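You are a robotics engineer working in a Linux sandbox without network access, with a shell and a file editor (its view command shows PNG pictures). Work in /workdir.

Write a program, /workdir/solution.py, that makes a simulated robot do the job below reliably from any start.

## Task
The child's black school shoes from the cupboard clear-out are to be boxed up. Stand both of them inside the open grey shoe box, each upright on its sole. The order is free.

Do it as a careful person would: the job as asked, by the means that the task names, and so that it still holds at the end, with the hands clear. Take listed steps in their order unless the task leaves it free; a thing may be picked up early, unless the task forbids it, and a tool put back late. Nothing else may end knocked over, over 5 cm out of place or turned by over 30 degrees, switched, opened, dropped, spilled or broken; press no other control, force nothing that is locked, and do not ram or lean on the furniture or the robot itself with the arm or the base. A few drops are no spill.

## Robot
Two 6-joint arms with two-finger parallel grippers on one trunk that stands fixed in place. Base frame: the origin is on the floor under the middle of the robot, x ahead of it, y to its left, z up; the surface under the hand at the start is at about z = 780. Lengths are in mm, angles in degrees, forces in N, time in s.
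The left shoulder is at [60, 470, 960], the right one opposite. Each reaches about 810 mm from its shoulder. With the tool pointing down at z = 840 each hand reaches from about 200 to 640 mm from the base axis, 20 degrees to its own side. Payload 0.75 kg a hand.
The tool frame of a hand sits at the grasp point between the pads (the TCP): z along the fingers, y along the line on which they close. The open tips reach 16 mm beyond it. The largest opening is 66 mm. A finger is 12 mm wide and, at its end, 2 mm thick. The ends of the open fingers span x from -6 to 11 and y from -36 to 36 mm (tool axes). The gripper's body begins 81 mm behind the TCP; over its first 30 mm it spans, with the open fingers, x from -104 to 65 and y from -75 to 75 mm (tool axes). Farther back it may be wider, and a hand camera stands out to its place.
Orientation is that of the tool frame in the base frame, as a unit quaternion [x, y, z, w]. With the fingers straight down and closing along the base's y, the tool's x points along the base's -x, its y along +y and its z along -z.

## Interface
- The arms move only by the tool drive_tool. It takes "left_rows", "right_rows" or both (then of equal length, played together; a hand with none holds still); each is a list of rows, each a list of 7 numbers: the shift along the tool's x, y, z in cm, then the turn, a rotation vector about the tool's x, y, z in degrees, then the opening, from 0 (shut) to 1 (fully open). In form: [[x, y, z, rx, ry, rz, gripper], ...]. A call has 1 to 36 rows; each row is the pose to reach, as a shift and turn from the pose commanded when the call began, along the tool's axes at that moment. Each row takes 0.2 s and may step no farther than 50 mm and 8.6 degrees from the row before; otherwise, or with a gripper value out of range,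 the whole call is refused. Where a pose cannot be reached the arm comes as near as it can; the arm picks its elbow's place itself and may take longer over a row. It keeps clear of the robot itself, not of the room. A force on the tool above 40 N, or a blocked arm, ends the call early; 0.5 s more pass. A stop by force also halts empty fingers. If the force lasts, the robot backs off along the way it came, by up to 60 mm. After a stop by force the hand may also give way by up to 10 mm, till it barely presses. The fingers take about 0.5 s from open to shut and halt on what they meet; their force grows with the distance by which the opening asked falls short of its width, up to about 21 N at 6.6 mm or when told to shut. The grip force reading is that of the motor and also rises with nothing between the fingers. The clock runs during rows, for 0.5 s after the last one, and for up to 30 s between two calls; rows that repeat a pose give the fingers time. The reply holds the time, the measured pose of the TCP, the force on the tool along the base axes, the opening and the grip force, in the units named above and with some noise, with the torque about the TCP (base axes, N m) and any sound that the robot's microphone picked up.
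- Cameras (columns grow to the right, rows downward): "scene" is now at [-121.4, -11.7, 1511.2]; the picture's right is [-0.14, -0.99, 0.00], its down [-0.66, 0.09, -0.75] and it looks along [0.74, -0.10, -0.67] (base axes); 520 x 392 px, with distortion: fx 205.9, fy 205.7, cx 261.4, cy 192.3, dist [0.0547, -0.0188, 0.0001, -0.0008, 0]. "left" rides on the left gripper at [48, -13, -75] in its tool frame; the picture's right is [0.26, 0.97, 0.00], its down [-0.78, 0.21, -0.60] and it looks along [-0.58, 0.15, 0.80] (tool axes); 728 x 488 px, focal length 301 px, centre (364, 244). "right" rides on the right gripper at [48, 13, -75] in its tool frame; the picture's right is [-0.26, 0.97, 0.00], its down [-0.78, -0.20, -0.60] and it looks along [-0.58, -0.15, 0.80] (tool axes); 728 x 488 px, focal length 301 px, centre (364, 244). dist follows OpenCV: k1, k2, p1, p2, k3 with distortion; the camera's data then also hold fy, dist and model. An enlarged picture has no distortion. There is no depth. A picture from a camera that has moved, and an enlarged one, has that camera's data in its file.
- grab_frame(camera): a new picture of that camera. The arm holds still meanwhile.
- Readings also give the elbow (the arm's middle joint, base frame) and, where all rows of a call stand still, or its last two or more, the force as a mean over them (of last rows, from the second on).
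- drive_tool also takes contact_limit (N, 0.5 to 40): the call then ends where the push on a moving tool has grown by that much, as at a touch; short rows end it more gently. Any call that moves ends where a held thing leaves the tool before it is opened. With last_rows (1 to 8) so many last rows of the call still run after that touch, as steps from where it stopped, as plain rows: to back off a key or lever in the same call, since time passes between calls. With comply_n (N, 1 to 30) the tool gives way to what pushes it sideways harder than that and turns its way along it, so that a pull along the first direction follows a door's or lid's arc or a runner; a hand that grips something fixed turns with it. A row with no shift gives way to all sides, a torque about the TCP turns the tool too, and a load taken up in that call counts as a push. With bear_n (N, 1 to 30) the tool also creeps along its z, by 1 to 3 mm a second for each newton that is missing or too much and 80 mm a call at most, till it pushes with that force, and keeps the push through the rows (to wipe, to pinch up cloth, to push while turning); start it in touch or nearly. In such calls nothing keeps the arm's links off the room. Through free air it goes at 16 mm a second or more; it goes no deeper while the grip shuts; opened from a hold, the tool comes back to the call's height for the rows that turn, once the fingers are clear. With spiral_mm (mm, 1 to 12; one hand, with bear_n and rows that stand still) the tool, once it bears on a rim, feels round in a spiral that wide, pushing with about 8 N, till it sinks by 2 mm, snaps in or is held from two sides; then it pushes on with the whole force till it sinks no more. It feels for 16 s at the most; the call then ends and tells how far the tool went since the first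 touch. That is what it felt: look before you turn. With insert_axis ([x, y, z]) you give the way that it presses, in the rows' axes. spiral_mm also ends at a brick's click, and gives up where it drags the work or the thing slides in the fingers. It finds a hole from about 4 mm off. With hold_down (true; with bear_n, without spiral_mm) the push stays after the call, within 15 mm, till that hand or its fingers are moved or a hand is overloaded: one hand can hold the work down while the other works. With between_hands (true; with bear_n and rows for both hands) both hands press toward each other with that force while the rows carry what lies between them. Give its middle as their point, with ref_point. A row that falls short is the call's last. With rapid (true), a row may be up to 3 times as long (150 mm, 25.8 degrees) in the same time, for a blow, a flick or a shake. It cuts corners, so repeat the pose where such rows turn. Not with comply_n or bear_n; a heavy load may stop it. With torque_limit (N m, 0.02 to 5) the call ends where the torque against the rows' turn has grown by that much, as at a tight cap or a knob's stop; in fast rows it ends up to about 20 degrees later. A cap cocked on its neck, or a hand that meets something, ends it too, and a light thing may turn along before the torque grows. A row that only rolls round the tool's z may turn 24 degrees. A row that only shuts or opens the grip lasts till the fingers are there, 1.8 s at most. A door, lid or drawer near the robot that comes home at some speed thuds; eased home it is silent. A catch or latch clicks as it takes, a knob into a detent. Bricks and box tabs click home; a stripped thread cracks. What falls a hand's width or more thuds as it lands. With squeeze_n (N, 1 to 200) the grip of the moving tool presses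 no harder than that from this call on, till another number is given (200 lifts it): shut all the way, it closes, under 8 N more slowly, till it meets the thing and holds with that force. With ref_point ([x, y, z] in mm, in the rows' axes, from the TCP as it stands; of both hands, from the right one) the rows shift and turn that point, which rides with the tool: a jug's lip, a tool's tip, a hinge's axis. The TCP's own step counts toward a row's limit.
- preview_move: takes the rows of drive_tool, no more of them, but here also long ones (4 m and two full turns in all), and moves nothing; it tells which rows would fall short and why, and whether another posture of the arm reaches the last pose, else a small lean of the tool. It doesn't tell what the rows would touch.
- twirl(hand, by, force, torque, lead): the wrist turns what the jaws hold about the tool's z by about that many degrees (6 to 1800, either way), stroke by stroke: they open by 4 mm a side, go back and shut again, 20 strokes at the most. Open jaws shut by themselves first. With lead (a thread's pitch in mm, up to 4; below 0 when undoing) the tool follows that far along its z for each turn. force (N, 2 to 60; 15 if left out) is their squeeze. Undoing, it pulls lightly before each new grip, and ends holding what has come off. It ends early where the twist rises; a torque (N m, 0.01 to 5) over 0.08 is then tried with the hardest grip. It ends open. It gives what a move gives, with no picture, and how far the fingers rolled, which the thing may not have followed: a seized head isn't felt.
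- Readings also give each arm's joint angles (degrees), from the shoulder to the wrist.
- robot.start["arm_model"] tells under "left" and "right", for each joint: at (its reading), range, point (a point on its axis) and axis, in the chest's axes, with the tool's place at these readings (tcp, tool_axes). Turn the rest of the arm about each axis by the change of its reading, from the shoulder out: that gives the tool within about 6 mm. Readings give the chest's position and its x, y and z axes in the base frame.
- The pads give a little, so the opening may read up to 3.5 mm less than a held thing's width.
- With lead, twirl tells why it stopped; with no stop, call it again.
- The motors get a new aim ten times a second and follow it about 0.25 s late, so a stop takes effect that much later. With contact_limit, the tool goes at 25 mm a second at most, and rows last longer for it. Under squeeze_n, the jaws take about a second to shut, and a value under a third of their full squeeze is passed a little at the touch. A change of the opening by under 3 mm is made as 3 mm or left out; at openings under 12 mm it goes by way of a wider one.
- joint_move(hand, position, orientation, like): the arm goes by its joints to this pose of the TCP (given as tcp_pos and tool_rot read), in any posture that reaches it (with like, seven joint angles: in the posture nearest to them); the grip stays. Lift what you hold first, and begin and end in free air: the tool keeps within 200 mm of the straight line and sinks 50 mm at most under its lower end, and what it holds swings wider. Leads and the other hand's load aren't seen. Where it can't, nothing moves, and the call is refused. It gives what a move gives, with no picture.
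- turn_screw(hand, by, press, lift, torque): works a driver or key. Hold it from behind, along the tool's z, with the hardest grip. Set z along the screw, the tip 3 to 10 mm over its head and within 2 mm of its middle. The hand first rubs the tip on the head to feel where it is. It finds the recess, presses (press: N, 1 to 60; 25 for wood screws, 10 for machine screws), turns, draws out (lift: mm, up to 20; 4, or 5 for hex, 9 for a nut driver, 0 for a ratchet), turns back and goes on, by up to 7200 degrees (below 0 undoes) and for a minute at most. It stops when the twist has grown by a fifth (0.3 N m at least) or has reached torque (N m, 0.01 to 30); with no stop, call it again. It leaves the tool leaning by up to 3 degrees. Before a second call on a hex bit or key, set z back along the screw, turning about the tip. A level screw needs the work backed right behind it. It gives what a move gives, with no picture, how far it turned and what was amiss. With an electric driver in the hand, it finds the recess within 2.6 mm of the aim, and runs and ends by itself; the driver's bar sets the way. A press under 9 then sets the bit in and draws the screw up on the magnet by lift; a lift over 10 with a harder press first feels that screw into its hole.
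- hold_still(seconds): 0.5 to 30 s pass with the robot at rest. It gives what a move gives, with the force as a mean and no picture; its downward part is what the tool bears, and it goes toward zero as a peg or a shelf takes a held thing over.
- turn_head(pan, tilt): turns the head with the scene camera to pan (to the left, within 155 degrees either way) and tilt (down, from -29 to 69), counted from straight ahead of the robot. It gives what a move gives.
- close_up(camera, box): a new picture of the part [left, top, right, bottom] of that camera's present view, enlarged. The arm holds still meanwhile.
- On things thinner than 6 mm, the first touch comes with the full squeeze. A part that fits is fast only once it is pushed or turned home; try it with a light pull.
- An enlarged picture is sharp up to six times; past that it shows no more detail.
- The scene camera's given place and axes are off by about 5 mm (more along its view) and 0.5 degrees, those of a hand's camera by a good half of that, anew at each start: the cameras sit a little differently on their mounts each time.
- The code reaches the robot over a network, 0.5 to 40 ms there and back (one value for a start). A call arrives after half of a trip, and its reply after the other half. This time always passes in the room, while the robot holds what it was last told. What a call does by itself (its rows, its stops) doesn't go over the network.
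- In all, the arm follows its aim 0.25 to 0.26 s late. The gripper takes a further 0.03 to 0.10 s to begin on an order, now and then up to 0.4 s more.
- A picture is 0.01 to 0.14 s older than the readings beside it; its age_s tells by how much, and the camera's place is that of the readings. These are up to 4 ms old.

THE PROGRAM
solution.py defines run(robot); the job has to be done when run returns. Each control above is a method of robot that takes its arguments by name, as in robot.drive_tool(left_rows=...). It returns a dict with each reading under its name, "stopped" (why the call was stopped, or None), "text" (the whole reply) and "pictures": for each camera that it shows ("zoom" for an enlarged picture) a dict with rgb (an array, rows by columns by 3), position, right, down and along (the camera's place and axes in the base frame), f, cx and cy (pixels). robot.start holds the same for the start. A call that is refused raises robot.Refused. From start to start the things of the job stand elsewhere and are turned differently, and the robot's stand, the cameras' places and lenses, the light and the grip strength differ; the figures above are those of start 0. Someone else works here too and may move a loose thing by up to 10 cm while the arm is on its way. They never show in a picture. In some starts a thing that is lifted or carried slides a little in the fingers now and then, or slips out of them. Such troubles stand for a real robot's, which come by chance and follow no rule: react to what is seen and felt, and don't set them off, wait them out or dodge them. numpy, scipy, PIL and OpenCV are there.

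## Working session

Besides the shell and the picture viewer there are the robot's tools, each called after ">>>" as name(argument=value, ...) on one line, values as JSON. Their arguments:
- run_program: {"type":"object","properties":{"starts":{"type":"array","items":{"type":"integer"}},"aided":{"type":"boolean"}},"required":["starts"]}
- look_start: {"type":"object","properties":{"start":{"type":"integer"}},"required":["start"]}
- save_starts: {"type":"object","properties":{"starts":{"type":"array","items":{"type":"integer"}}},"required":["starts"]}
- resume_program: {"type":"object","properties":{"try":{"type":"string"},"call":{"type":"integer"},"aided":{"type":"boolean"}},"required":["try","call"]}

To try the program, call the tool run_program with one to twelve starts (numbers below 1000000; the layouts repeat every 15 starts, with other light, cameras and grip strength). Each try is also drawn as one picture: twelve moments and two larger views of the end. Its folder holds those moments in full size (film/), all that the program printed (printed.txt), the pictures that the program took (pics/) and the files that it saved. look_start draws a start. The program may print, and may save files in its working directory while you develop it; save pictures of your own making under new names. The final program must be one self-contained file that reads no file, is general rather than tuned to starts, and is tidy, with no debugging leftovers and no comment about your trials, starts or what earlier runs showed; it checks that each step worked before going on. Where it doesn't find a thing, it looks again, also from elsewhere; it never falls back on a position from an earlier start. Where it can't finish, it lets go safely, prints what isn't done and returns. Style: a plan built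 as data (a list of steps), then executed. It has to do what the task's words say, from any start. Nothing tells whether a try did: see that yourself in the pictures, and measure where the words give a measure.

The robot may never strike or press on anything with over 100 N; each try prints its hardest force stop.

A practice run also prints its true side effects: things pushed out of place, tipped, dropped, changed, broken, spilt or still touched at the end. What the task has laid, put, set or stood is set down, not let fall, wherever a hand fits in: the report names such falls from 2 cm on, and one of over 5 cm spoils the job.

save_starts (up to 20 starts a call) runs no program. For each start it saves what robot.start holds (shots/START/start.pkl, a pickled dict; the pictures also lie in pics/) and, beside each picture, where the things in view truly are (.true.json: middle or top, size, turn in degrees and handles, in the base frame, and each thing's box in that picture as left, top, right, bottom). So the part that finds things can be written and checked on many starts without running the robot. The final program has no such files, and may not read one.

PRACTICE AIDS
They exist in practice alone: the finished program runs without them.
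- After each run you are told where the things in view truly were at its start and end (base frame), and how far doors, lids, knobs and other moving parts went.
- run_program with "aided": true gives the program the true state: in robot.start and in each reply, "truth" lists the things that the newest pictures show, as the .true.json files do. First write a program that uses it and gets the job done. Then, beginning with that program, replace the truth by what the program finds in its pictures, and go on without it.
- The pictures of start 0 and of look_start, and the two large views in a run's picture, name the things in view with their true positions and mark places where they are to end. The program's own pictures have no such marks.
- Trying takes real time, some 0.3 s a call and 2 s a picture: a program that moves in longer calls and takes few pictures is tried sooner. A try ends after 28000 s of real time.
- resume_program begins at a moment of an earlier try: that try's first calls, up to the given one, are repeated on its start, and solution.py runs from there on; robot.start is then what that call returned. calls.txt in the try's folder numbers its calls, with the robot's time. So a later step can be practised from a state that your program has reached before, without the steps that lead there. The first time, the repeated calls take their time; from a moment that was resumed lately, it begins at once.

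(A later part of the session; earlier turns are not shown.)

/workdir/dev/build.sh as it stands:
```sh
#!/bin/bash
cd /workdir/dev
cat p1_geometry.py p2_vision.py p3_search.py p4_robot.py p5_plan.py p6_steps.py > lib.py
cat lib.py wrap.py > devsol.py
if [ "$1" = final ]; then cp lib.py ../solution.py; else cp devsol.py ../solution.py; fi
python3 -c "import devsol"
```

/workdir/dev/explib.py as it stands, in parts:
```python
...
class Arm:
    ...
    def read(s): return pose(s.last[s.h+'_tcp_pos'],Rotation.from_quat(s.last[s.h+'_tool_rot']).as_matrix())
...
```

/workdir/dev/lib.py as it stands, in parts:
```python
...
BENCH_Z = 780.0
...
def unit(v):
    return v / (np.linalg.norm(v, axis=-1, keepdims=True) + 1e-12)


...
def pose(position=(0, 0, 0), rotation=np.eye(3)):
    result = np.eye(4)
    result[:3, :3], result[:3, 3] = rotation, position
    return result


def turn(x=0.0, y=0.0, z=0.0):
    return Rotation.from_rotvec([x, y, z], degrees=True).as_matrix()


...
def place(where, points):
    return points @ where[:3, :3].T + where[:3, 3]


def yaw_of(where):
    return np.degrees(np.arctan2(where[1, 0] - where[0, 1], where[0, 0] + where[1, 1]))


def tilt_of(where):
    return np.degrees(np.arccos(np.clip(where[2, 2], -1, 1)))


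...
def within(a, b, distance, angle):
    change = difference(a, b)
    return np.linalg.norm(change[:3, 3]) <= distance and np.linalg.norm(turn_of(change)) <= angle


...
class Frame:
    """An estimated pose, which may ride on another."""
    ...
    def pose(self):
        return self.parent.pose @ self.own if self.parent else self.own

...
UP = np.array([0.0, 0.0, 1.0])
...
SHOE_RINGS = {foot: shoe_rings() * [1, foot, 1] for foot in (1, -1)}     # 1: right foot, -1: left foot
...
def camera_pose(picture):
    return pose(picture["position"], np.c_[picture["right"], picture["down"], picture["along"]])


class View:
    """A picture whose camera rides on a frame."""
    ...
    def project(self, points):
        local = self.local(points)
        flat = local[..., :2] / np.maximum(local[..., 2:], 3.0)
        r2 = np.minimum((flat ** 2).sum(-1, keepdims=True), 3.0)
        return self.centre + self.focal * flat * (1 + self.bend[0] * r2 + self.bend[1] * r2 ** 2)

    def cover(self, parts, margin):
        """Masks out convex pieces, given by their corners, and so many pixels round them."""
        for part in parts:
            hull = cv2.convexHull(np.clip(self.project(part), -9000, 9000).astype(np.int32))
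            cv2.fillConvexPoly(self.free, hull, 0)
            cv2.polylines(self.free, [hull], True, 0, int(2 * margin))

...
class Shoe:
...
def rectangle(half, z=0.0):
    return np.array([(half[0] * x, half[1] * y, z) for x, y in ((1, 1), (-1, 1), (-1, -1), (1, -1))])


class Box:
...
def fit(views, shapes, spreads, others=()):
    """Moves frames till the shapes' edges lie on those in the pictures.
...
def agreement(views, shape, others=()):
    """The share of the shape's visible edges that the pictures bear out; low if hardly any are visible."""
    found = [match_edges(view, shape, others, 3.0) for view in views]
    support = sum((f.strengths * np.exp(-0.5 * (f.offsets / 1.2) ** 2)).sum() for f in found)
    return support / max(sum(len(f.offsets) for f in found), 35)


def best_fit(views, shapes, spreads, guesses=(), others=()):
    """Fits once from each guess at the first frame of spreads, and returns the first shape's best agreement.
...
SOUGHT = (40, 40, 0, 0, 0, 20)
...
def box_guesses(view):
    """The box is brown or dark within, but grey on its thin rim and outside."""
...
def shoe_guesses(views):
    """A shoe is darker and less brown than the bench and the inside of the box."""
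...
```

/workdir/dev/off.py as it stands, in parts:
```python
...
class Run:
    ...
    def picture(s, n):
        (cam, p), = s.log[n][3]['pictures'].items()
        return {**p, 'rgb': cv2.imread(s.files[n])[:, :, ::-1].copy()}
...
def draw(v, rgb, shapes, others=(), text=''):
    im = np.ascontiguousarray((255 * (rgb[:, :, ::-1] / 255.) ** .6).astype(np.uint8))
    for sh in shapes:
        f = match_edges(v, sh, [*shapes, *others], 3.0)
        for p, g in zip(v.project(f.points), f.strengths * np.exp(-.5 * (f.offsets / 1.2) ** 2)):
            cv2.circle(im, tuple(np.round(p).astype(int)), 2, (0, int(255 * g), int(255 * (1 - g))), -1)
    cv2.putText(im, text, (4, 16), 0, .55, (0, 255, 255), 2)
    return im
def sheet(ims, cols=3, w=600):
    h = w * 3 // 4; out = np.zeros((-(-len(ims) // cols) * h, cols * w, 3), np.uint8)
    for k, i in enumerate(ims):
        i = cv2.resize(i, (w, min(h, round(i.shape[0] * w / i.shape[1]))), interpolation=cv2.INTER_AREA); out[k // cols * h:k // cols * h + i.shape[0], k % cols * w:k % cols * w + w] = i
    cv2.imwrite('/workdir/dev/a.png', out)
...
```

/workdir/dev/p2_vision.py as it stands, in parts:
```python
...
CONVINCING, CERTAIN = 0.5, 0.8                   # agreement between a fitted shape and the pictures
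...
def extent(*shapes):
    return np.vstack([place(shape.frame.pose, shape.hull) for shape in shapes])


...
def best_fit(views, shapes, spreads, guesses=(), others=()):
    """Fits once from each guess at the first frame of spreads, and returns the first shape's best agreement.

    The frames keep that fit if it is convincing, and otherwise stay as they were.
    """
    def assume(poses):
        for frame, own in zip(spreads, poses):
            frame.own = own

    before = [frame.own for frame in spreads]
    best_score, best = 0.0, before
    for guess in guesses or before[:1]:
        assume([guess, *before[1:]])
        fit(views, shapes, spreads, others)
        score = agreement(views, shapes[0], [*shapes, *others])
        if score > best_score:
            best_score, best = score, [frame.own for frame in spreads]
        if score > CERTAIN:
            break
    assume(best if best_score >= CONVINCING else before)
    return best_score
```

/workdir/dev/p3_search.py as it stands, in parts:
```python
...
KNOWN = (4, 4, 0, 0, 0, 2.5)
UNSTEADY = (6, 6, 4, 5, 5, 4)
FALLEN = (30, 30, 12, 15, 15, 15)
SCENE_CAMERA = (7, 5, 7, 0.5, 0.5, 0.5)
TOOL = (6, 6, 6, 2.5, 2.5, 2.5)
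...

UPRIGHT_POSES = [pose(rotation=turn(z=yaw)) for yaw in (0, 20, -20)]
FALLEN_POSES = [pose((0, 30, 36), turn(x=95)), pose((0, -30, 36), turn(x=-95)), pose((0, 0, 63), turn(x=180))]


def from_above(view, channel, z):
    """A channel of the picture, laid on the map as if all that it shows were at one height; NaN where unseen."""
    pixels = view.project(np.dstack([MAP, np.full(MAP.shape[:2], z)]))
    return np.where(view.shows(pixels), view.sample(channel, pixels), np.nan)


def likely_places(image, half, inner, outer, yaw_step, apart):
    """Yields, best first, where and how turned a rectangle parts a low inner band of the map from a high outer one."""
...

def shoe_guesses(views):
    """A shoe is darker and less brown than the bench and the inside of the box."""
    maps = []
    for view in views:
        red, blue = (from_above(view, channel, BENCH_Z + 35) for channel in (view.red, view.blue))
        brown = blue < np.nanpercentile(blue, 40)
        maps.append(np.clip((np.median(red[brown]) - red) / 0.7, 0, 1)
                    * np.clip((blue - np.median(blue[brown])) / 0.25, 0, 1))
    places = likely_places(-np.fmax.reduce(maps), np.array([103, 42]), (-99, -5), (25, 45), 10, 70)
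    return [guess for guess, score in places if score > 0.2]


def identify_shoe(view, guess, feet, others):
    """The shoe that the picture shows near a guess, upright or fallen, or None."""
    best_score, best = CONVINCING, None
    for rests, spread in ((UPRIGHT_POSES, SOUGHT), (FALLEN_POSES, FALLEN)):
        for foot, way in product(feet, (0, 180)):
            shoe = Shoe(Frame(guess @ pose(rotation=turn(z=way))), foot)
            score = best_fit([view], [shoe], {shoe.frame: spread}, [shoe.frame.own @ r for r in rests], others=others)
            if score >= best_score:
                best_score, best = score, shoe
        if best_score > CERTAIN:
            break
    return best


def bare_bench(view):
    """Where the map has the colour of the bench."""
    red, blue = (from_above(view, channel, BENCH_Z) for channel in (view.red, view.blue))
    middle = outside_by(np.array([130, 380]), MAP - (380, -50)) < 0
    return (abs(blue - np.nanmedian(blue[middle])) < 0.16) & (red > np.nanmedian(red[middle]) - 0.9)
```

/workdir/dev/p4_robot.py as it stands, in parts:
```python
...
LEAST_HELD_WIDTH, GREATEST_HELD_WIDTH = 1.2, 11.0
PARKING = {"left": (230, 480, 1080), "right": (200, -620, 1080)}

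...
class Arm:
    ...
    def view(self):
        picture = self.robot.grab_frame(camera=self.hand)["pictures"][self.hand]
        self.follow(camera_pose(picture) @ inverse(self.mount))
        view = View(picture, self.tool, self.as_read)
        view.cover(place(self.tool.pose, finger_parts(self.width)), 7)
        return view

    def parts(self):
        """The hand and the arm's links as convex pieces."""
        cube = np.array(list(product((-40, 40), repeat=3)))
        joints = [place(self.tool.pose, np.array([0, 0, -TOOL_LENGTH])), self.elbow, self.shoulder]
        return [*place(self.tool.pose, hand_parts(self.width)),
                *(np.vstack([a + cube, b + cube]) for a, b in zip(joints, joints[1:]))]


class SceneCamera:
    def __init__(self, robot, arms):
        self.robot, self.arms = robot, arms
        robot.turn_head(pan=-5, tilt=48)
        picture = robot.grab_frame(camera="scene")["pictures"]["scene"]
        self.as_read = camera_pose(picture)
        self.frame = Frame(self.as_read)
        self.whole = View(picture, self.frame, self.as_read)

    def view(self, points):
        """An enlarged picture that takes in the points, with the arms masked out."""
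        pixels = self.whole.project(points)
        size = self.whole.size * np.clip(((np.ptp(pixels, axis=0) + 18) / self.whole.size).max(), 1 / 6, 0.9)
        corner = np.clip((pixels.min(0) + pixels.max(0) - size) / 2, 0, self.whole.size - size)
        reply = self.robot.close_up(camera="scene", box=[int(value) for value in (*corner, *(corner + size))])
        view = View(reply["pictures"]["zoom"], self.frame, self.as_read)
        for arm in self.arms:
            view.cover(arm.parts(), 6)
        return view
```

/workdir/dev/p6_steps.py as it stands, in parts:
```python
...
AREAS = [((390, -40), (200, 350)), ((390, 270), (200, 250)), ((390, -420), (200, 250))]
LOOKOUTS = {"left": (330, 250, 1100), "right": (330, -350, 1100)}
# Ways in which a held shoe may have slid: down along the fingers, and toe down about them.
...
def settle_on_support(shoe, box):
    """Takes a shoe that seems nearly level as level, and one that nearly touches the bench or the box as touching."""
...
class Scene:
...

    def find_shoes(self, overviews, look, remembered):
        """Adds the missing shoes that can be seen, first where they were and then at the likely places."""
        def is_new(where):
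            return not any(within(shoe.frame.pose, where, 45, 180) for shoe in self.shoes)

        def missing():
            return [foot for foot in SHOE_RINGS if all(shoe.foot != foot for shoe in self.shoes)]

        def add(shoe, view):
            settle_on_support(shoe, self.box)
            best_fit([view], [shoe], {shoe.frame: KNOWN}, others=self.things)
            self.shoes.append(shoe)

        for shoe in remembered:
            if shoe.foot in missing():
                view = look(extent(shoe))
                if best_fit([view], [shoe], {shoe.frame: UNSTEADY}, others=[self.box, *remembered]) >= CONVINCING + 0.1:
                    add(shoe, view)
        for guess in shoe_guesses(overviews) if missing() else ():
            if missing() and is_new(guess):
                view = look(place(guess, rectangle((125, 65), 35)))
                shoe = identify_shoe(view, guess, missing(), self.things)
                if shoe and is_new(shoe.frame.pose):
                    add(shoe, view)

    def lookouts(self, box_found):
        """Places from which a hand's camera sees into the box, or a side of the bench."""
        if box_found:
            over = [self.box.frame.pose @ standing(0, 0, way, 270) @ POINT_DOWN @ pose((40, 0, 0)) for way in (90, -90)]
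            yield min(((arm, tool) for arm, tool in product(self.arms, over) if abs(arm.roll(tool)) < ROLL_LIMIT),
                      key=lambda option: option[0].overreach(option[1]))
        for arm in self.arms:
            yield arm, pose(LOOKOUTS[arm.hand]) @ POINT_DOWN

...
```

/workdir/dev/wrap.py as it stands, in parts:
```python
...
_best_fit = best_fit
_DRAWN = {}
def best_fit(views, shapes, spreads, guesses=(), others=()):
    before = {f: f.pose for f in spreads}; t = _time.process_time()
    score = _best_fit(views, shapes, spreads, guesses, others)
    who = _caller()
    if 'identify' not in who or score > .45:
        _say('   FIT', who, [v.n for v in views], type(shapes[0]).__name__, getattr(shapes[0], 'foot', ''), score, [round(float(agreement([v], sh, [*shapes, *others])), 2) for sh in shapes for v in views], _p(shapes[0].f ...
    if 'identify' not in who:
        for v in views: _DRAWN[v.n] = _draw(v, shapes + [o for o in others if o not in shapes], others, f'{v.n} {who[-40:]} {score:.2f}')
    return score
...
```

```bash
cd /workdir/dev; python3 - <<'E'
s=open('p4_robot.py').read()
s=s.replace('''PARKING = {''','''TRUNK_TOP = rectangle((80, 560), 1020) + (20, 0, 0)      # hides the front of the bench from the head
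PARKING = {''')
s=s.replace('''        self.whole = View(picture, self.frame, self.as_read)
''','''        self.whole = View(picture, self.frame, self.as_read)
''')
s=s.replace('''        for arm in self.arms:
            view.cover(arm.parts(), 6)
        return view''','''        view.cover([TRUNK_TOP, *chain(*(arm.parts() for arm in self.arms))], 6)
        return view''')
s=s.replace("with the arms masked out","with the robot masked out")
open('p4_robot.py','w').write(s)
E
./build.sh; cat > t3.py <<'E'
from off import *
import re,time
def hview(R,n):
    p=R.picture(n); cp=camera_pose(R.picture([i for i,l in enumerate(R.log) if l[0]=='grab_frame' and l[2]['camera']=='scene'][0])); v=View(p,Frame(cp),cp); v.cover([TRUNK_TOP],6); v.rgb=p['rgb']; return v
def cases():
    for name,k,foot in (('016_start46',95,1),('016_start48',34,1),('016_start49',35,1),('016_start51',126,-1),('016_start54',35,1),('016_start50',None,-1),('013_start14',3,1),('016_start55',None,1)):
        R=Run(name); ov=[i for i,l in enumerate(R.log) if l[0]=='close_up' and 'overview' in l[1]]
        if k is None: k=ov[3]
        views=[hview(R,n) for n in (k,k+1,k+2)]
        box=Box(Frame(np.eye(4))); vb=hview(R,k+3)
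        for g in box_guesses(views[0]):
            if best_fit([vb],[box],{box.frame:SOUGHT},[g])>.5: break
        zooms=[]; n=k+4
        while n<len(R.log) and R.log[n][0]=='close_up' and 'find_shoes' in R.log[n][1]: zooms.append(hview(R,n)); n+=1
        yield name,foot,box,views,zooms
def any_poses(view, guess):
    centre = guess[:3, 3] + 35 * UP
    ray = unit(view.frame.pose[:3, 3] - centre)
    across = unit(np.cross(ray, guess[:3, 0]))
    return [pose(centre + 40 * ray, turn(*(pitch * across)) @ guess[:3, :3] @ turn(z=way) @ turn(x=roll)) @ pose(-35 * UP)
            for pitch, roll, way in product((0, 30, -30, 60, -60), (0, 90, -90, 45, -45, 180, 135, -135), (0, 180))]
if __name__=='__main__':
  ims=[]
  for name,foot,box,views,zooms in cases():
    gs=shoe_guesses(views); print(name,[(g[:2,3].round().tolist(),round(yaw_of(g))) for g in gs])
    for g in gs[:3]:
        d=[np.linalg.norm(z.project(g[:3,3]+35*UP)-z.size/2) for z in zooms]
        v=zooms[int(np.argmin(d))] if d and min(d)<90 else views[0]
        res=[]; t=time.process_time()
        for h in any_poses(v,g):
            sh=Shoe(Frame(h),foot); fit([v],[sh],{sh.frame:(50,50,60,20,20,20)},[box]); res.append((agreement([v],sh,[box]),sh))
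        order=sorted(range(len(res)),key=lambda i:-res[i][0]); b=res[order[0]][1]
        other=[res[i][0] for i in order if not within(res[i][1].frame.pose,b.frame.pose,40,25)][0]
        print('   ',g[:2,3],'zoom' if v is not views[0] else 'over',[(i,round(res[i][0],2)) for i in order[:4]],'other %.2f'%other,b.frame.pose[:3,3],'yaw %.0f tilt %.0f'%(yaw_of(b.frame.pose),tilt_of(b.frame.pose)),'%.1fs'%(time.process_time()-t))
        if res[order[0]][0]>.45: ims.append(draw(v,v.rgb,[b],[box],f'{name} {res[order[0]][0]:.2f}'))
  sheet(ims[:20],5,380)
E
python3 t3.py 2>&1 | sed 's/np.float64//g'
```

```text
016_start46 [([456.0, -8.0], 30), ([624.0, 420.0], 20), ([524.0, 12.0], 70), ([392.0, -40.0], 60), ([692.0, 448.0], 30), ([552.0, 408.0], 0), ([212.0, -168.0], 90), ([504.0, -60.0], 90), ([212.0, 96.0], 90), ([212.0, -96.0], 90)]
    [456.  -8.] zoom [(50, (0.52)), (31, (0.48)), (14, (0.45)), (38, (0.44))] other 0.48 [460.6  42.8 773.7] yaw -74 tilt 84 2.0s
    [624. 420.] zoom [(23, (0.21)), (61, (0.19)), (20, (0.19)), (27, (0.19))] other 0.19 [591.8 375.7 813.8] yaw -138 tilt 66 2.0s
    [524.  12.] zoom [(62, (0.49)), (56, (0.46)), (57, (0.45)), (54, (0.43))] other 0.46 [476.1  11.8 900.2] yaw 165 tilt 133 1.9s
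016_start48 [([380.0, -496.0], 100), ([428.0, 120.0], 40), ([400.0, -564.0], 100), ([372.0, 76.0], 40), ([480.0, 168.0], 40), ([368.0, -424.0], 100), ([452.0, -516.0], 20), ([440.0, 48.0], 130), ([620.0, 392.0], 10), ([704.0, -460.0], 170)]
    [ 380. -496.] zoom [(63, (0.72)), (53, (0.71)), (43, (0.66)), (33, (0.62))] other 0.66 [ 364.2 -474.6  818.1] yaw 171 tilt 83 2.1s
    [428. 120.] zoom [(4, (0.75)), (30, (0.74)), (20, (0.73)), (36, (0.73))] other 0.57 [435.3  99.7 837. ] yaw 40 tilt 107 2.7s
    [ 400. -564.] zoom [(63, (0.6)), (53, (0.56)), (41, (0.49)), (32, (0.48))] other 0.56 [ 392.  -501.   792.2] yaw 166 tilt 85 2.9s
016_start49 [([296.0, -408.0], 20), ([260.0, 128.0], 50), ([308.0, 180.0], 50), ([368.0, -400.0], 0), ([332.0, 112.0], 140), ([228.0, -428.0], 20), ([756.0, 524.0], 0), ([740.0, -376.0], 0), ([756.0, -524.0], 0), ([636.0, 492.0], 20)]
    [ 296. -408.] zoom [(47, (0.84)), (79, (0.84)), (37, (0.83)), (69, (0.83))] other 0.70 [ 285.6 -410.1  807.9] yaw -111 tilt 100 2.8s
    [260. 128.] zoom [(3, (0.85)), (35, (0.7)), (77, (0.7)), (45, (0.69))] other 0.70 [271.4 114.1 799.9] yaw -140 tilt 81 2.4s
    [308. 180.] over [(21, (0.59)), (50, (0.55)), (53, (0.52)), (48, (0.47))] other 0.55 [220.6 167.8 888. ] yaw 169 tilt 83 2.1s
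016_start51 [([396.0, 124.0], 120), ([408.0, -144.0], 100), ([428.0, -212.0], 110), ([440.0, 68.0], 130), ([356.0, 184.0], 120), ([364.0, 60.0], 20), ([440.0, -80.0], 40), ([592.0, -364.0], 170), ([756.0, 596.0], 40), ([364.0, -88.0], 130)]
    [396. 124.] zoom [(34, (0.75)), (2, (0.73)), (18, (0.73)), (50, (0.67))] other 0.61 [386.  123.8 799.7] yaw 127 tilt 104 2.3s
    [ 408. -144.] zoom [(64, (0.92)), (61, (0.65)), (59, (0.58)), (37, (0.54))] other 0.65 [ 367.7 -127.9  840.8] yaw 118 tilt 43 2.2s
    [ 428. -212.] zoom [(64, (0.63)), (72, (0.51)), (41, (0.5)), (69, (0.49))] other 0.51 [ 452.6 -188.   739.2] yaw 131 tilt 59 2.4s
016_start54 [([476.0, 156.0], 50), ([380.0, -388.0], 150), ([320.0, -348.0], 140), ([424.0, 108.0], 40), ([524.0, 208.0], 50), ([440.0, -428.0], 150), ([620.0, 500.0], 30), ([496.0, 88.0], 160), ([456.0, 228.0], 150), ([756.0, 596.0], 40)]
    [476. 156.] zoom [(32, (0.92)), (0, (0.92)), (8, (0.92)), (40, (0.77))] other 0.72 [391.9 134.2 889.8] yaw 47 tilt 2 2.2s
    [ 380. -388.] zoom [(62, (0.79)), (58, (0.79)), (65, (0.65)), (26, (0.6))] other 0.65 [ 355.6 -373.   800.3] yaw -40 tilt 101 2.3s
    [ 320. -348.] zoom [(34, (0.63)), (75, (0.63)), (68, (0.62)), (72, (0.58))] other 0.63 [ 303.1 -366.   824.7] yaw -178 tilt 102 2.3s
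016_start50 [([376.0, 292.0], 130), ([232.0, -296.0], 100), ([344.0, 356.0], 120), ([420.0, 236.0], 130), ([232.0, -224.0], 100), ([228.0, -368.0], 80), ([756.0, -436.0], 90), ([692.0, -388.0], 10), ([592.0, 476.0], 30), ([716.0, 524.0], 10)]
    [376. 292.] zoom [(37, (0.79)), (5, (0.79)), (15, (0.78)), (31, (0.75))] other 0.63 [361.5 275.5 818.9] yaw -53 tilt 95 2.6s
    [ 232. -296.] zoom [(1, (0.91)), (23, (0.91)), (17, (0.91)), (7, (0.91))] other 0.72 [ 229.  -307.2  782.5] yaw -79 tilt 1 2.3s
    [344. 356.] zoom [(56, (0.58)), (70, (0.46)), (76, (0.45)), (0, (0.45))] other 0.46 [332.8 302.6 849.6] yaw 101 tilt 75 2.4s
013_start14 [([256.0, -44.0], 120), ([276.0, -388.0], 70), ([468.0, -300.0], 70), ([260.0, -484.0], 80), ([756.0, -320.0], 0), ([400.0, -652.0], 30), ([736.0, -388.0], 110), ([488.0, -232.0], 70), ([252.0, -556.0], 80), ([256.0, -320.0], 170)]
    [256. -44.] over [(60, (0.58)), (28, (0.58)), (77, (0.58)), (50, (0.57))] other 0.58 [188.7 -18.4 873.3] yaw 25 tilt 107 2.1s
    [ 276. -388.] over [(13, (0.38)), (77, (0.38)), (31, (0.38)), (78, (0.37))] other 0.38 [ 276.1 -375.6  898.2] yaw -106 tilt 130 2.4s
    [ 468. -300.] over [(50, (0.01)), (53, (0.01)), (48, (0.01)), (21, (0.0))] other 0.01 [ 416.6 -256.   824.3] yaw -8 tilt 74 2.2s
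016_start55 [([348.0, 176.0], 100), ([408.0, -416.0], 120), ([368.0, -356.0], 120), ([368.0, 108.0], 100), ([340.0, 248.0], 100), ([452.0, -472.0], 130), ([440.0, -352.0], 10), ([400.0, -292.0], 50), ([496.0, -412.0], 60), ([656.0, -452.0], 80)]
    [348. 176.] zoom [(6, (0.94)), (0, (0.94)), (32, (0.94)), (16, (0.94))] other 0.66 [356.9 184.  784.3] yaw 95 tilt 1 2.8s
    [ 408. -416.] zoom [(60, (0.73)), (10, (0.68)), (26, (0.66)), (12, (0.66))] other 0.68 [ 382.  -383.2  810.3] yaw -22 tilt 95 2.7s
    [ 368. -356.] zoom [(34, (0.68)), (72, (0.67)), (12, (0.66)), (64, (0.64))] other 0.67 [ 353.9 -371.1  804. ] yaw 155 tilt 84 2.2s
```

View /workdir/dev/a.png

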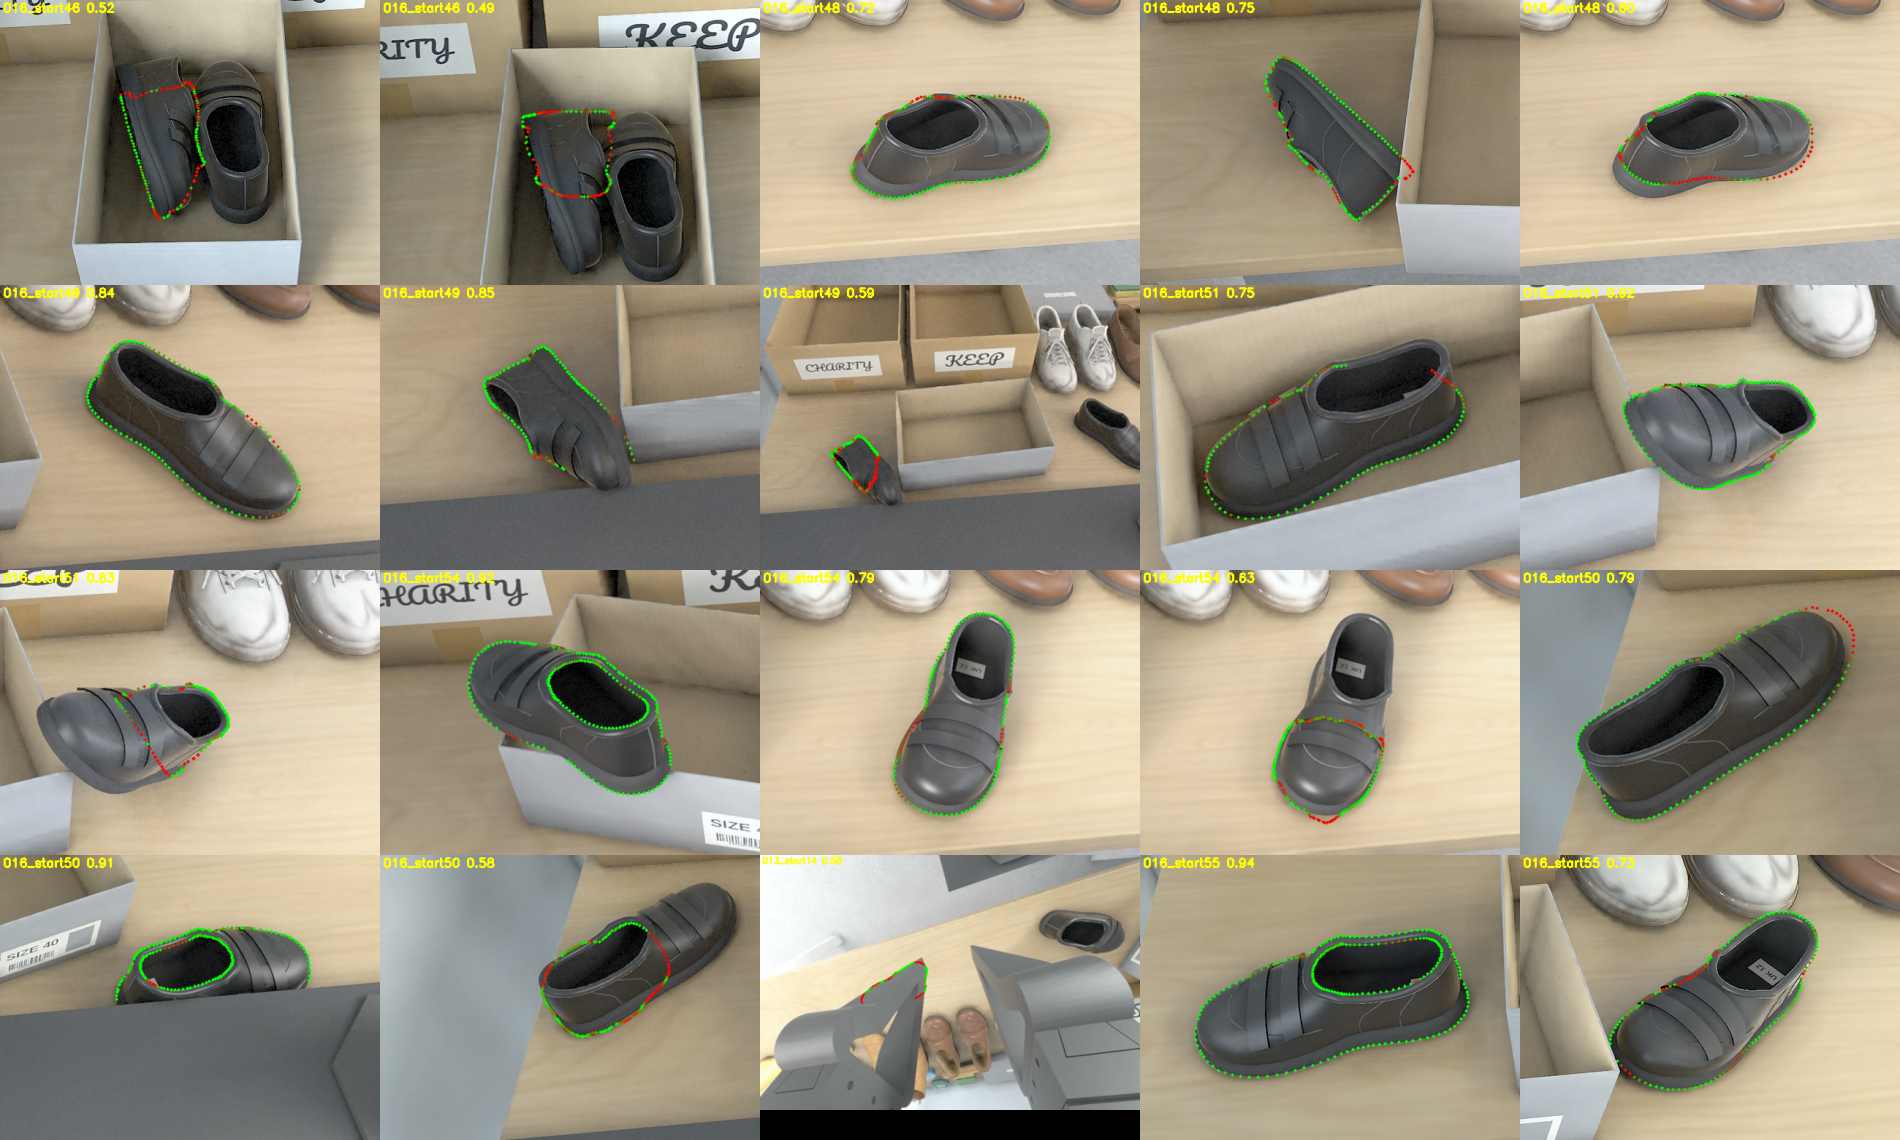

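```bash
cd /workdir/dev; python3 - <<'E'
import pickle
st=pickle.load(open('/workdir/shots/0/start.pkl','rb'))
m=st['arm_model']['left']
print({k:(v if not isinstance(v,list) else '...') for k,v in m.items()})
for j in (m['joints'] if 'joints' in m else m.values()): print(j)
E
grep -h "FIT find_shoes/identify\|FIT survey/find_shoes" ../runs/014_*/out.txt | sed 's/  */ /g' | awk '{print $2,$6}' | sort | uniq -c | awk '{printf "%s:%s x%s, ", substr($2,12,4),$3,$1}'
```

```text
{'at': '...', 'range': '...', 'point': '...', 'axis': '...', 'slides': '...', 'tcp': '...', 'tool_axes': '...'}
[53.69, 25.47, 0.0, 62.79, -0.01, 92.43, 53.6]
[[-175.0, 175.0], [-104.0, 70.0], [0.0, 0.0], [2.0, 178.0], [-175.0, 175.0], [-105.0, 126.0], [-175.0, 175.0]]
[[60.0, 470.0, -48.0], [60.0, 470.0, 0.0], [60.0, 470.0, 0.0], [168.2, 322.7, 245.2], [286.6, 161.7, 251.3], [345.8, 81.1, 254.4], [345.1, 82.1, 149.6]]
[[0.0, 0.0, -1.0], [0.8058, 0.5922, 0.0], [0.0, 0.0, 0.0], [0.8058, 0.5922, 0.0], [-0.5919, 0.8054, -0.0304], [0.8058, 0.5922, 0.0002], [0.0069, -0.0098, 0.9999]]
[False, False, False, False, False, False, False]
[344.5, 83.1, 54.6]
[[-1.0, 0.0007, 0.0061], [0.0008, 1.0, 0.0098], [-0.0061, 0.0098, -0.9999]]
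```

```bash
cd /workdir/dev; grep -h "FIT .*survey/find_shoes \[" ../runs/01[1-6]_*/out.txt | sed 's/  */ /g' | awk '{print $6}' | sort | uniq -c | awk '{printf "%s x%s, ", $2,$1}'; echo; grep -h "FIT .*find_shoes/add" ../runs/014_*/out.txt | sed 's/  */ /g' | awk '{print $6}' | sort | uniq -c | awk '{printf "%s x%s, ", $2,$1}'
python3 - <<'E'
s=open('p3_search.py').read()
s=s.replace("""FALLEN = (30, 30, 12, 15, 15, 15)
""","""FALLEN = (50, 50, 60, 20, 20, 20)
""")
s=s.replace("""
UPRIGHT_POSES = [pose(rotation=turn(z=yaw)) for yaw in (0, 20, -20)]
FALLEN_POSES = [pose((0, 30, 36), turn(x=95)), pose((0, -30, 36), turn(x=-95)), pose((0, 0, 63), turn(x=180))]
""","""SHOE_MIDDLE = 35 * UP
""")
a=s.index('def shoe_guesses'); b=s.index('def bare_bench')
s=s[:a]+'''def shoe_guesses(views):
    """A shoe is darker and less brown than the bench and the inside of the box."""
    maps = []
    for view in views:
        red, blue = (from_above(view, channel, BENCH_Z + SHOE_MIDDLE[2]) for channel in (view.red, view.blue))
        brown = blue < np.nanpercentile(blue, 40)
        maps.append(np.clip((np.median(red[brown]) - red) / 0.7, 0, 1)
                    * np.clip((blue - np.median(blue[brown])) / 0.25, 0, 1))
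    places = likely_places(-np.fmax.reduce(maps), np.array([103, 42]), (-99, -5), (25, 45), 10, 70)
    return [guess for guess, score in places if score > 0.2][:5]


def upright_poses(_, guess):
    return [guess @ pose(rotation=turn(z=way + yaw)) for yaw, way in product((0, 20, -20), (0, 180))]


def fallen_poses(view, guess):
    """Poses, pitched and rolled every way, in which a shoe would show where and as slanted as the guess does."""
    middle = place(guess, SHOE_MIDDLE)
    ray = unit(view.frame.pose[:3, 3] - middle)
    across = unit(np.cross(ray, guess[:3, 0]))
    return [pose(middle + 40 * ray, turn(*(pitch * across)) @ guess[:3, :3] @ turn(z=way) @ turn(x=roll))
            @ pose(-SHOE_MIDDLE) for pitch, roll, way in product((0, 30, -30, 60, -60), range(0, 360, 45), (0, 180))]


def identify_shoe(view, guess, feet, others):
    """The shoe that the picture shows near a guess, or None. A fallen one, which fits more freely, must fit better."""
    best_score, best = CONVINCING + 0.08, None
    for poses, spread, handicap in ((upright_poses, SOUGHT, 0), (fallen_poses, FALLEN, 0.12)):
        for foot in feet:
            shoe = Shoe(Frame(guess), foot)
            score = best_fit([view], [shoe], {shoe.frame: spread}, poses(view, guess), others, enough=0.88) - handicap
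            if score > best_score:
                best_score, best = score, shoe
        if best_score > CERTAIN:
            break
    return best


'''+s[b:]
open('p3_search.py','w').write(s)

s=open('p2_vision.py').read()
s=s.replace("guesses=(), others=()):\n    \"\"\"Fits once","guesses=(), others=(), enough=CERTAIN):\n    \"\"\"Fits once").replace("        if score > CERTAIN:\n","        if score > enough:\n")
open('p2_vision.py','w').write(s)
s=open('wrap.py').read()
s=s.replace("def best_fit(views, shapes, spreads, guesses=(), others=()):","def best_fit(views, shapes, spreads, guesses=(), others=(), **kw):").replace("_best_fit(views, shapes, spreads, guesses, others)","_best_fit(views, shapes, spreads, guesses, others, **kw)")
open('wrap.py','w').write(s)

s=open('p6_steps.py').read()
a=s.index('    def find_shoes'); b=s.index('    def lookouts')
s=s[:a]+'''    def find_shoes(self, overviews, look, remembered):
        """Adds the missing shoes that can be seen, first where they were and then at the likely places."""
        for shoe in remembered:
            if shoe.foot in self.missing_feet():
                view = look(extent(shoe))
                if best_fit([view], [shoe], {shoe.frame: UNSTEADY}, others=[self.box, *remembered]) > CONVINCING + 0.1:
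                    self.add(shoe, view)
        while self.missing_feet() and self.find_another_shoe(overviews, look):
            pass

    def find_another_shoe(self, overviews, look):
        known = [extent(shoe) for shoe in self.shoes]
        for view in overviews:
            view.cover(known, 2)
        for guess in shoe_guesses(overviews):
            view = look(place(guess, rectangle((130, 70)) + SHOE_MIDDLE))
            view.cover(known, 2)
            if shoe := identify_shoe(view, guess, self.missing_feet(), self.things):
                self.add(shoe, view)
                return True
        return False

    def missing_feet(self):
        return [foot for foot in SHOE_RINGS if all(shoe.foot != foot for shoe in self.shoes)]

    def add(self, shoe, view):
        settle_on_support(shoe, self.box, view.frame.pose[:3, 3])
        best_fit([view], [shoe], {shoe.frame: KNOWN}, others=self.things)
        self.shoes.append(shoe)

'''+s[b:]
s=s.replace("""        while self.missing_feet() and self.find_another_shoe(overviews, look):
            pass
""","""        for _ in self.missing_feet():
            if not self.find_another_shoe(overviews, look):
                break
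""")
s=s.replace("settle_on_support(shoe, self.box, view.frame.pose[:3, 3])","settle_on_support(shoe, self.box)")
s=s.replace('LOOKOUTS = {"left": (330, 250, 1100), "right": (330, -350, 1100)}','LOOKOUTS = {"left": (250, 250, 1100), "right": (250, -380, 1100)}')
open('p6_steps.py','w').write(s)
E
```

```text
0.0 x1, 0.01 x3, 0.02 x2, 0.03 x1, 0.04 x1, 0.05 x1, 0.06 x3, 0.07 x2, 0.08 x1, 0.09 x1, 0.1 x3, 0.11 x8, 0.13 x2, 0.14 x1, 0.18 x1, 0.19 x2, 0.23 x1, 0.25 x1, 0.32 x1, 0.44 x1, 0.55 x1, 0.56 x1, 0.61 x2, 0.64 x2, 0.65 x1, 0.66 x3, 0.67 x2, 0.68 x2, 0.69 x3, 0.7 x3, 0.72 x4, 0.74 x3, 0.77 x2, 0.78 x1, 0.79 x2, 0.8 x2, 0.81 x3, 0.82 x5, 0.83 x6, 0.84 x3, 0.85 x1, 0.86 x14, 0.87 x20, 0.88 x10, 0.89 x8, 0.9 x6, 0.91 x10, 0.92 x4, 0.93 x1, 0.94 x10, 0.95 x2, 0.96 x1, 
0.67 x1, 0.68 x1, 0.7 x2, 0.71 x1, 0.73 x3, 0.75 x2, 0.76 x2, 0.77 x1, 0.8 x1, 0.82 x1, 0.83 x3, 0.84 x3, 0.85 x4, 0.86 x1, 0.87 x3, 0.88 x5, 0.89 x2, 0.9 x3, 0.91 x4, 0.92 x6, 0.93 x3, 0.94 x5, 0.95 x2, 0.96 x1, 
```

```bash
cd /workdir/dev; ./build.sh; cat > t4.py <<'E'
from t3 import *
import sys
names=[d.split('/')[-1] for d in sorted(glob.glob('/workdir/runs/01[46]_*'))][int(sys.argv[1])::2]
for name in names:
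    R=Run(name); k=[i for i,l in enumerate(R.log) if l[0]=='close_up' and 'overview' in l[1]][0]
    views=[hview(R,n) for n in (k,k+1,k+2)]
    box=Box(Frame(np.eye(4))); vb=hview(R,k+3)
    for g in box_guesses(views[0]):
        if best_fit([vb],[box],{box.frame:SOUGHT},[g])>.5: break
    zooms=[]; n=k+4
    while R.log[n][0]=='close_up' and 'find_shoes' in R.log[n][1]: zooms.append(hview(R,n)); n+=1
    out=[]
    for g in shoe_guesses(views)[:2]:
        d=[np.linalg.norm(z.project(g[:3,3]+35*UP)-z.size/2) for z in zooms]; v=zooms[int(np.argmin(d))]
        if min(d)>90: continue
        foot=1 if g[1,3]>0 else -1; r=[]
        for f,poses,sp in ((foot,upright_poses,SOUGHT),(-foot,upright_poses,SOUGHT),(foot,fallen_poses,FALLEN),(-foot,fallen_poses,FALLEN)):
            sh=Shoe(Frame(g),f); sc=best_fit([v],[sh],{sh.frame:sp},poses(v,g),[box],enough=.88); r.append('%.2f'%sc+('' if sp is SOUGHT else '(%.0f,%.0f)'%(tilt_of(sh.frame.pose),sh.frame.pose[2,3]-780)))
        out.append(' '.join(r))
    print(name[4:],' | '.join(out))
E
(OMP_NUM_THREADS=1 python3 t4.py 0 > /tmp/a0 2>&1 & OMP_NUM_THREADS=1 python3 t4.py 1 > /tmp/a1 2>&1; wait); cat /tmp/a0 /tmp/a1
```

```text
start20 0.91 0.69 0.94(0,-3) 0.79(112,7) | 0.87 0.70 0.92(0,-4) 0.73(98,9)
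start22 0.87 0.50 0.88(0,1) 0.77(99,36) | 0.94 0.70 0.95(1,1) 0.75(85,50)
start24 0.82 0.63 0.93(0,-9) 0.72(90,40) | 0.88 0.63 0.92(0,-7) 0.79(102,18)
start26 0.92 0.69 0.93(1,-1) 0.79(90,36) | 0.87 0.58 0.88(1,-0) 0.84(101,31)
start28 0.92 0.62 0.93(1,-1) 0.75(102,36) | 0.92 0.71 0.92(0,0) 0.74(1,-3)
start30 0.89 0.68 0.90(0,-2) 0.74(105,41) | 0.85 0.45 0.89(1,-7) 0.77(106,20)
start45 0.90 0.67 0.90(0,-2) 0.74(105,39) | 0.95 0.51 0.95(0,2) 0.80(107,25)
start48 0.85 0.68 0.94(1,10) 0.72(83,35) | 0.79 0.62 0.92(0,11) 0.78(100,26)
start50 0.88 0.65 0.90(0,4) 0.79(96,38) | 0.91 0.72 0.96(0,5) 0.74(107,-15)
start54 0.91 0.51 0.91(0,-3) 0.80(101,18) | 0.89 0.66 0.92(0,-6) 0.77(104,-2)
start21 0.84 0.58 0.89(0,6) 0.76(102,40) | 0.88 0.65 0.89(0,5) 0.72(101,35)
start23 0.82 0.62 0.91(0,9) 0.79(92,41) | 0.85 0.63 0.89(0,5) 0.81(85,36)
start25 0.86 0.54 0.95(0,10) 0.78(101,-12) | 0.89 0.61 0.92(0,7) 0.75(94,34)
start27 0.92 0.70 0.93(0,-1) 0.72(0,-4) | 0.94 0.71 0.95(0,2) 0.75(92,41)
start29 0.87 0.62 0.89(1,1) 0.81(97,36) | 0.81 0.58 0.92(1,8) 0.72(105,51)
start31 0.80 0.48 0.86(1,7) 0.78(98,43) | 0.85 0.62 0.93(0,8) 0.80(95,39)
start46 0.83 0.50 0.84(0,-4) 0.79(99,31) | 0.87 0.65 0.92(0,-5) 0.82(96,24)
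start49 0.87 0.52 0.92(1,-6) 0.76(108,38) | 0.80 0.62 0.94(1,-10) 0.84(100,28)
start51 0.84 0.63 0.91(1,-5) 0.67(1,-7) | 0.88 0.59 0.91(0,-4) 0.75(102,31)
start55 0.92 0.55 0.95(0,4) 0.78(102,-18) | 0.87 0.53 0.89(0,4) 0.74(96,29)
```

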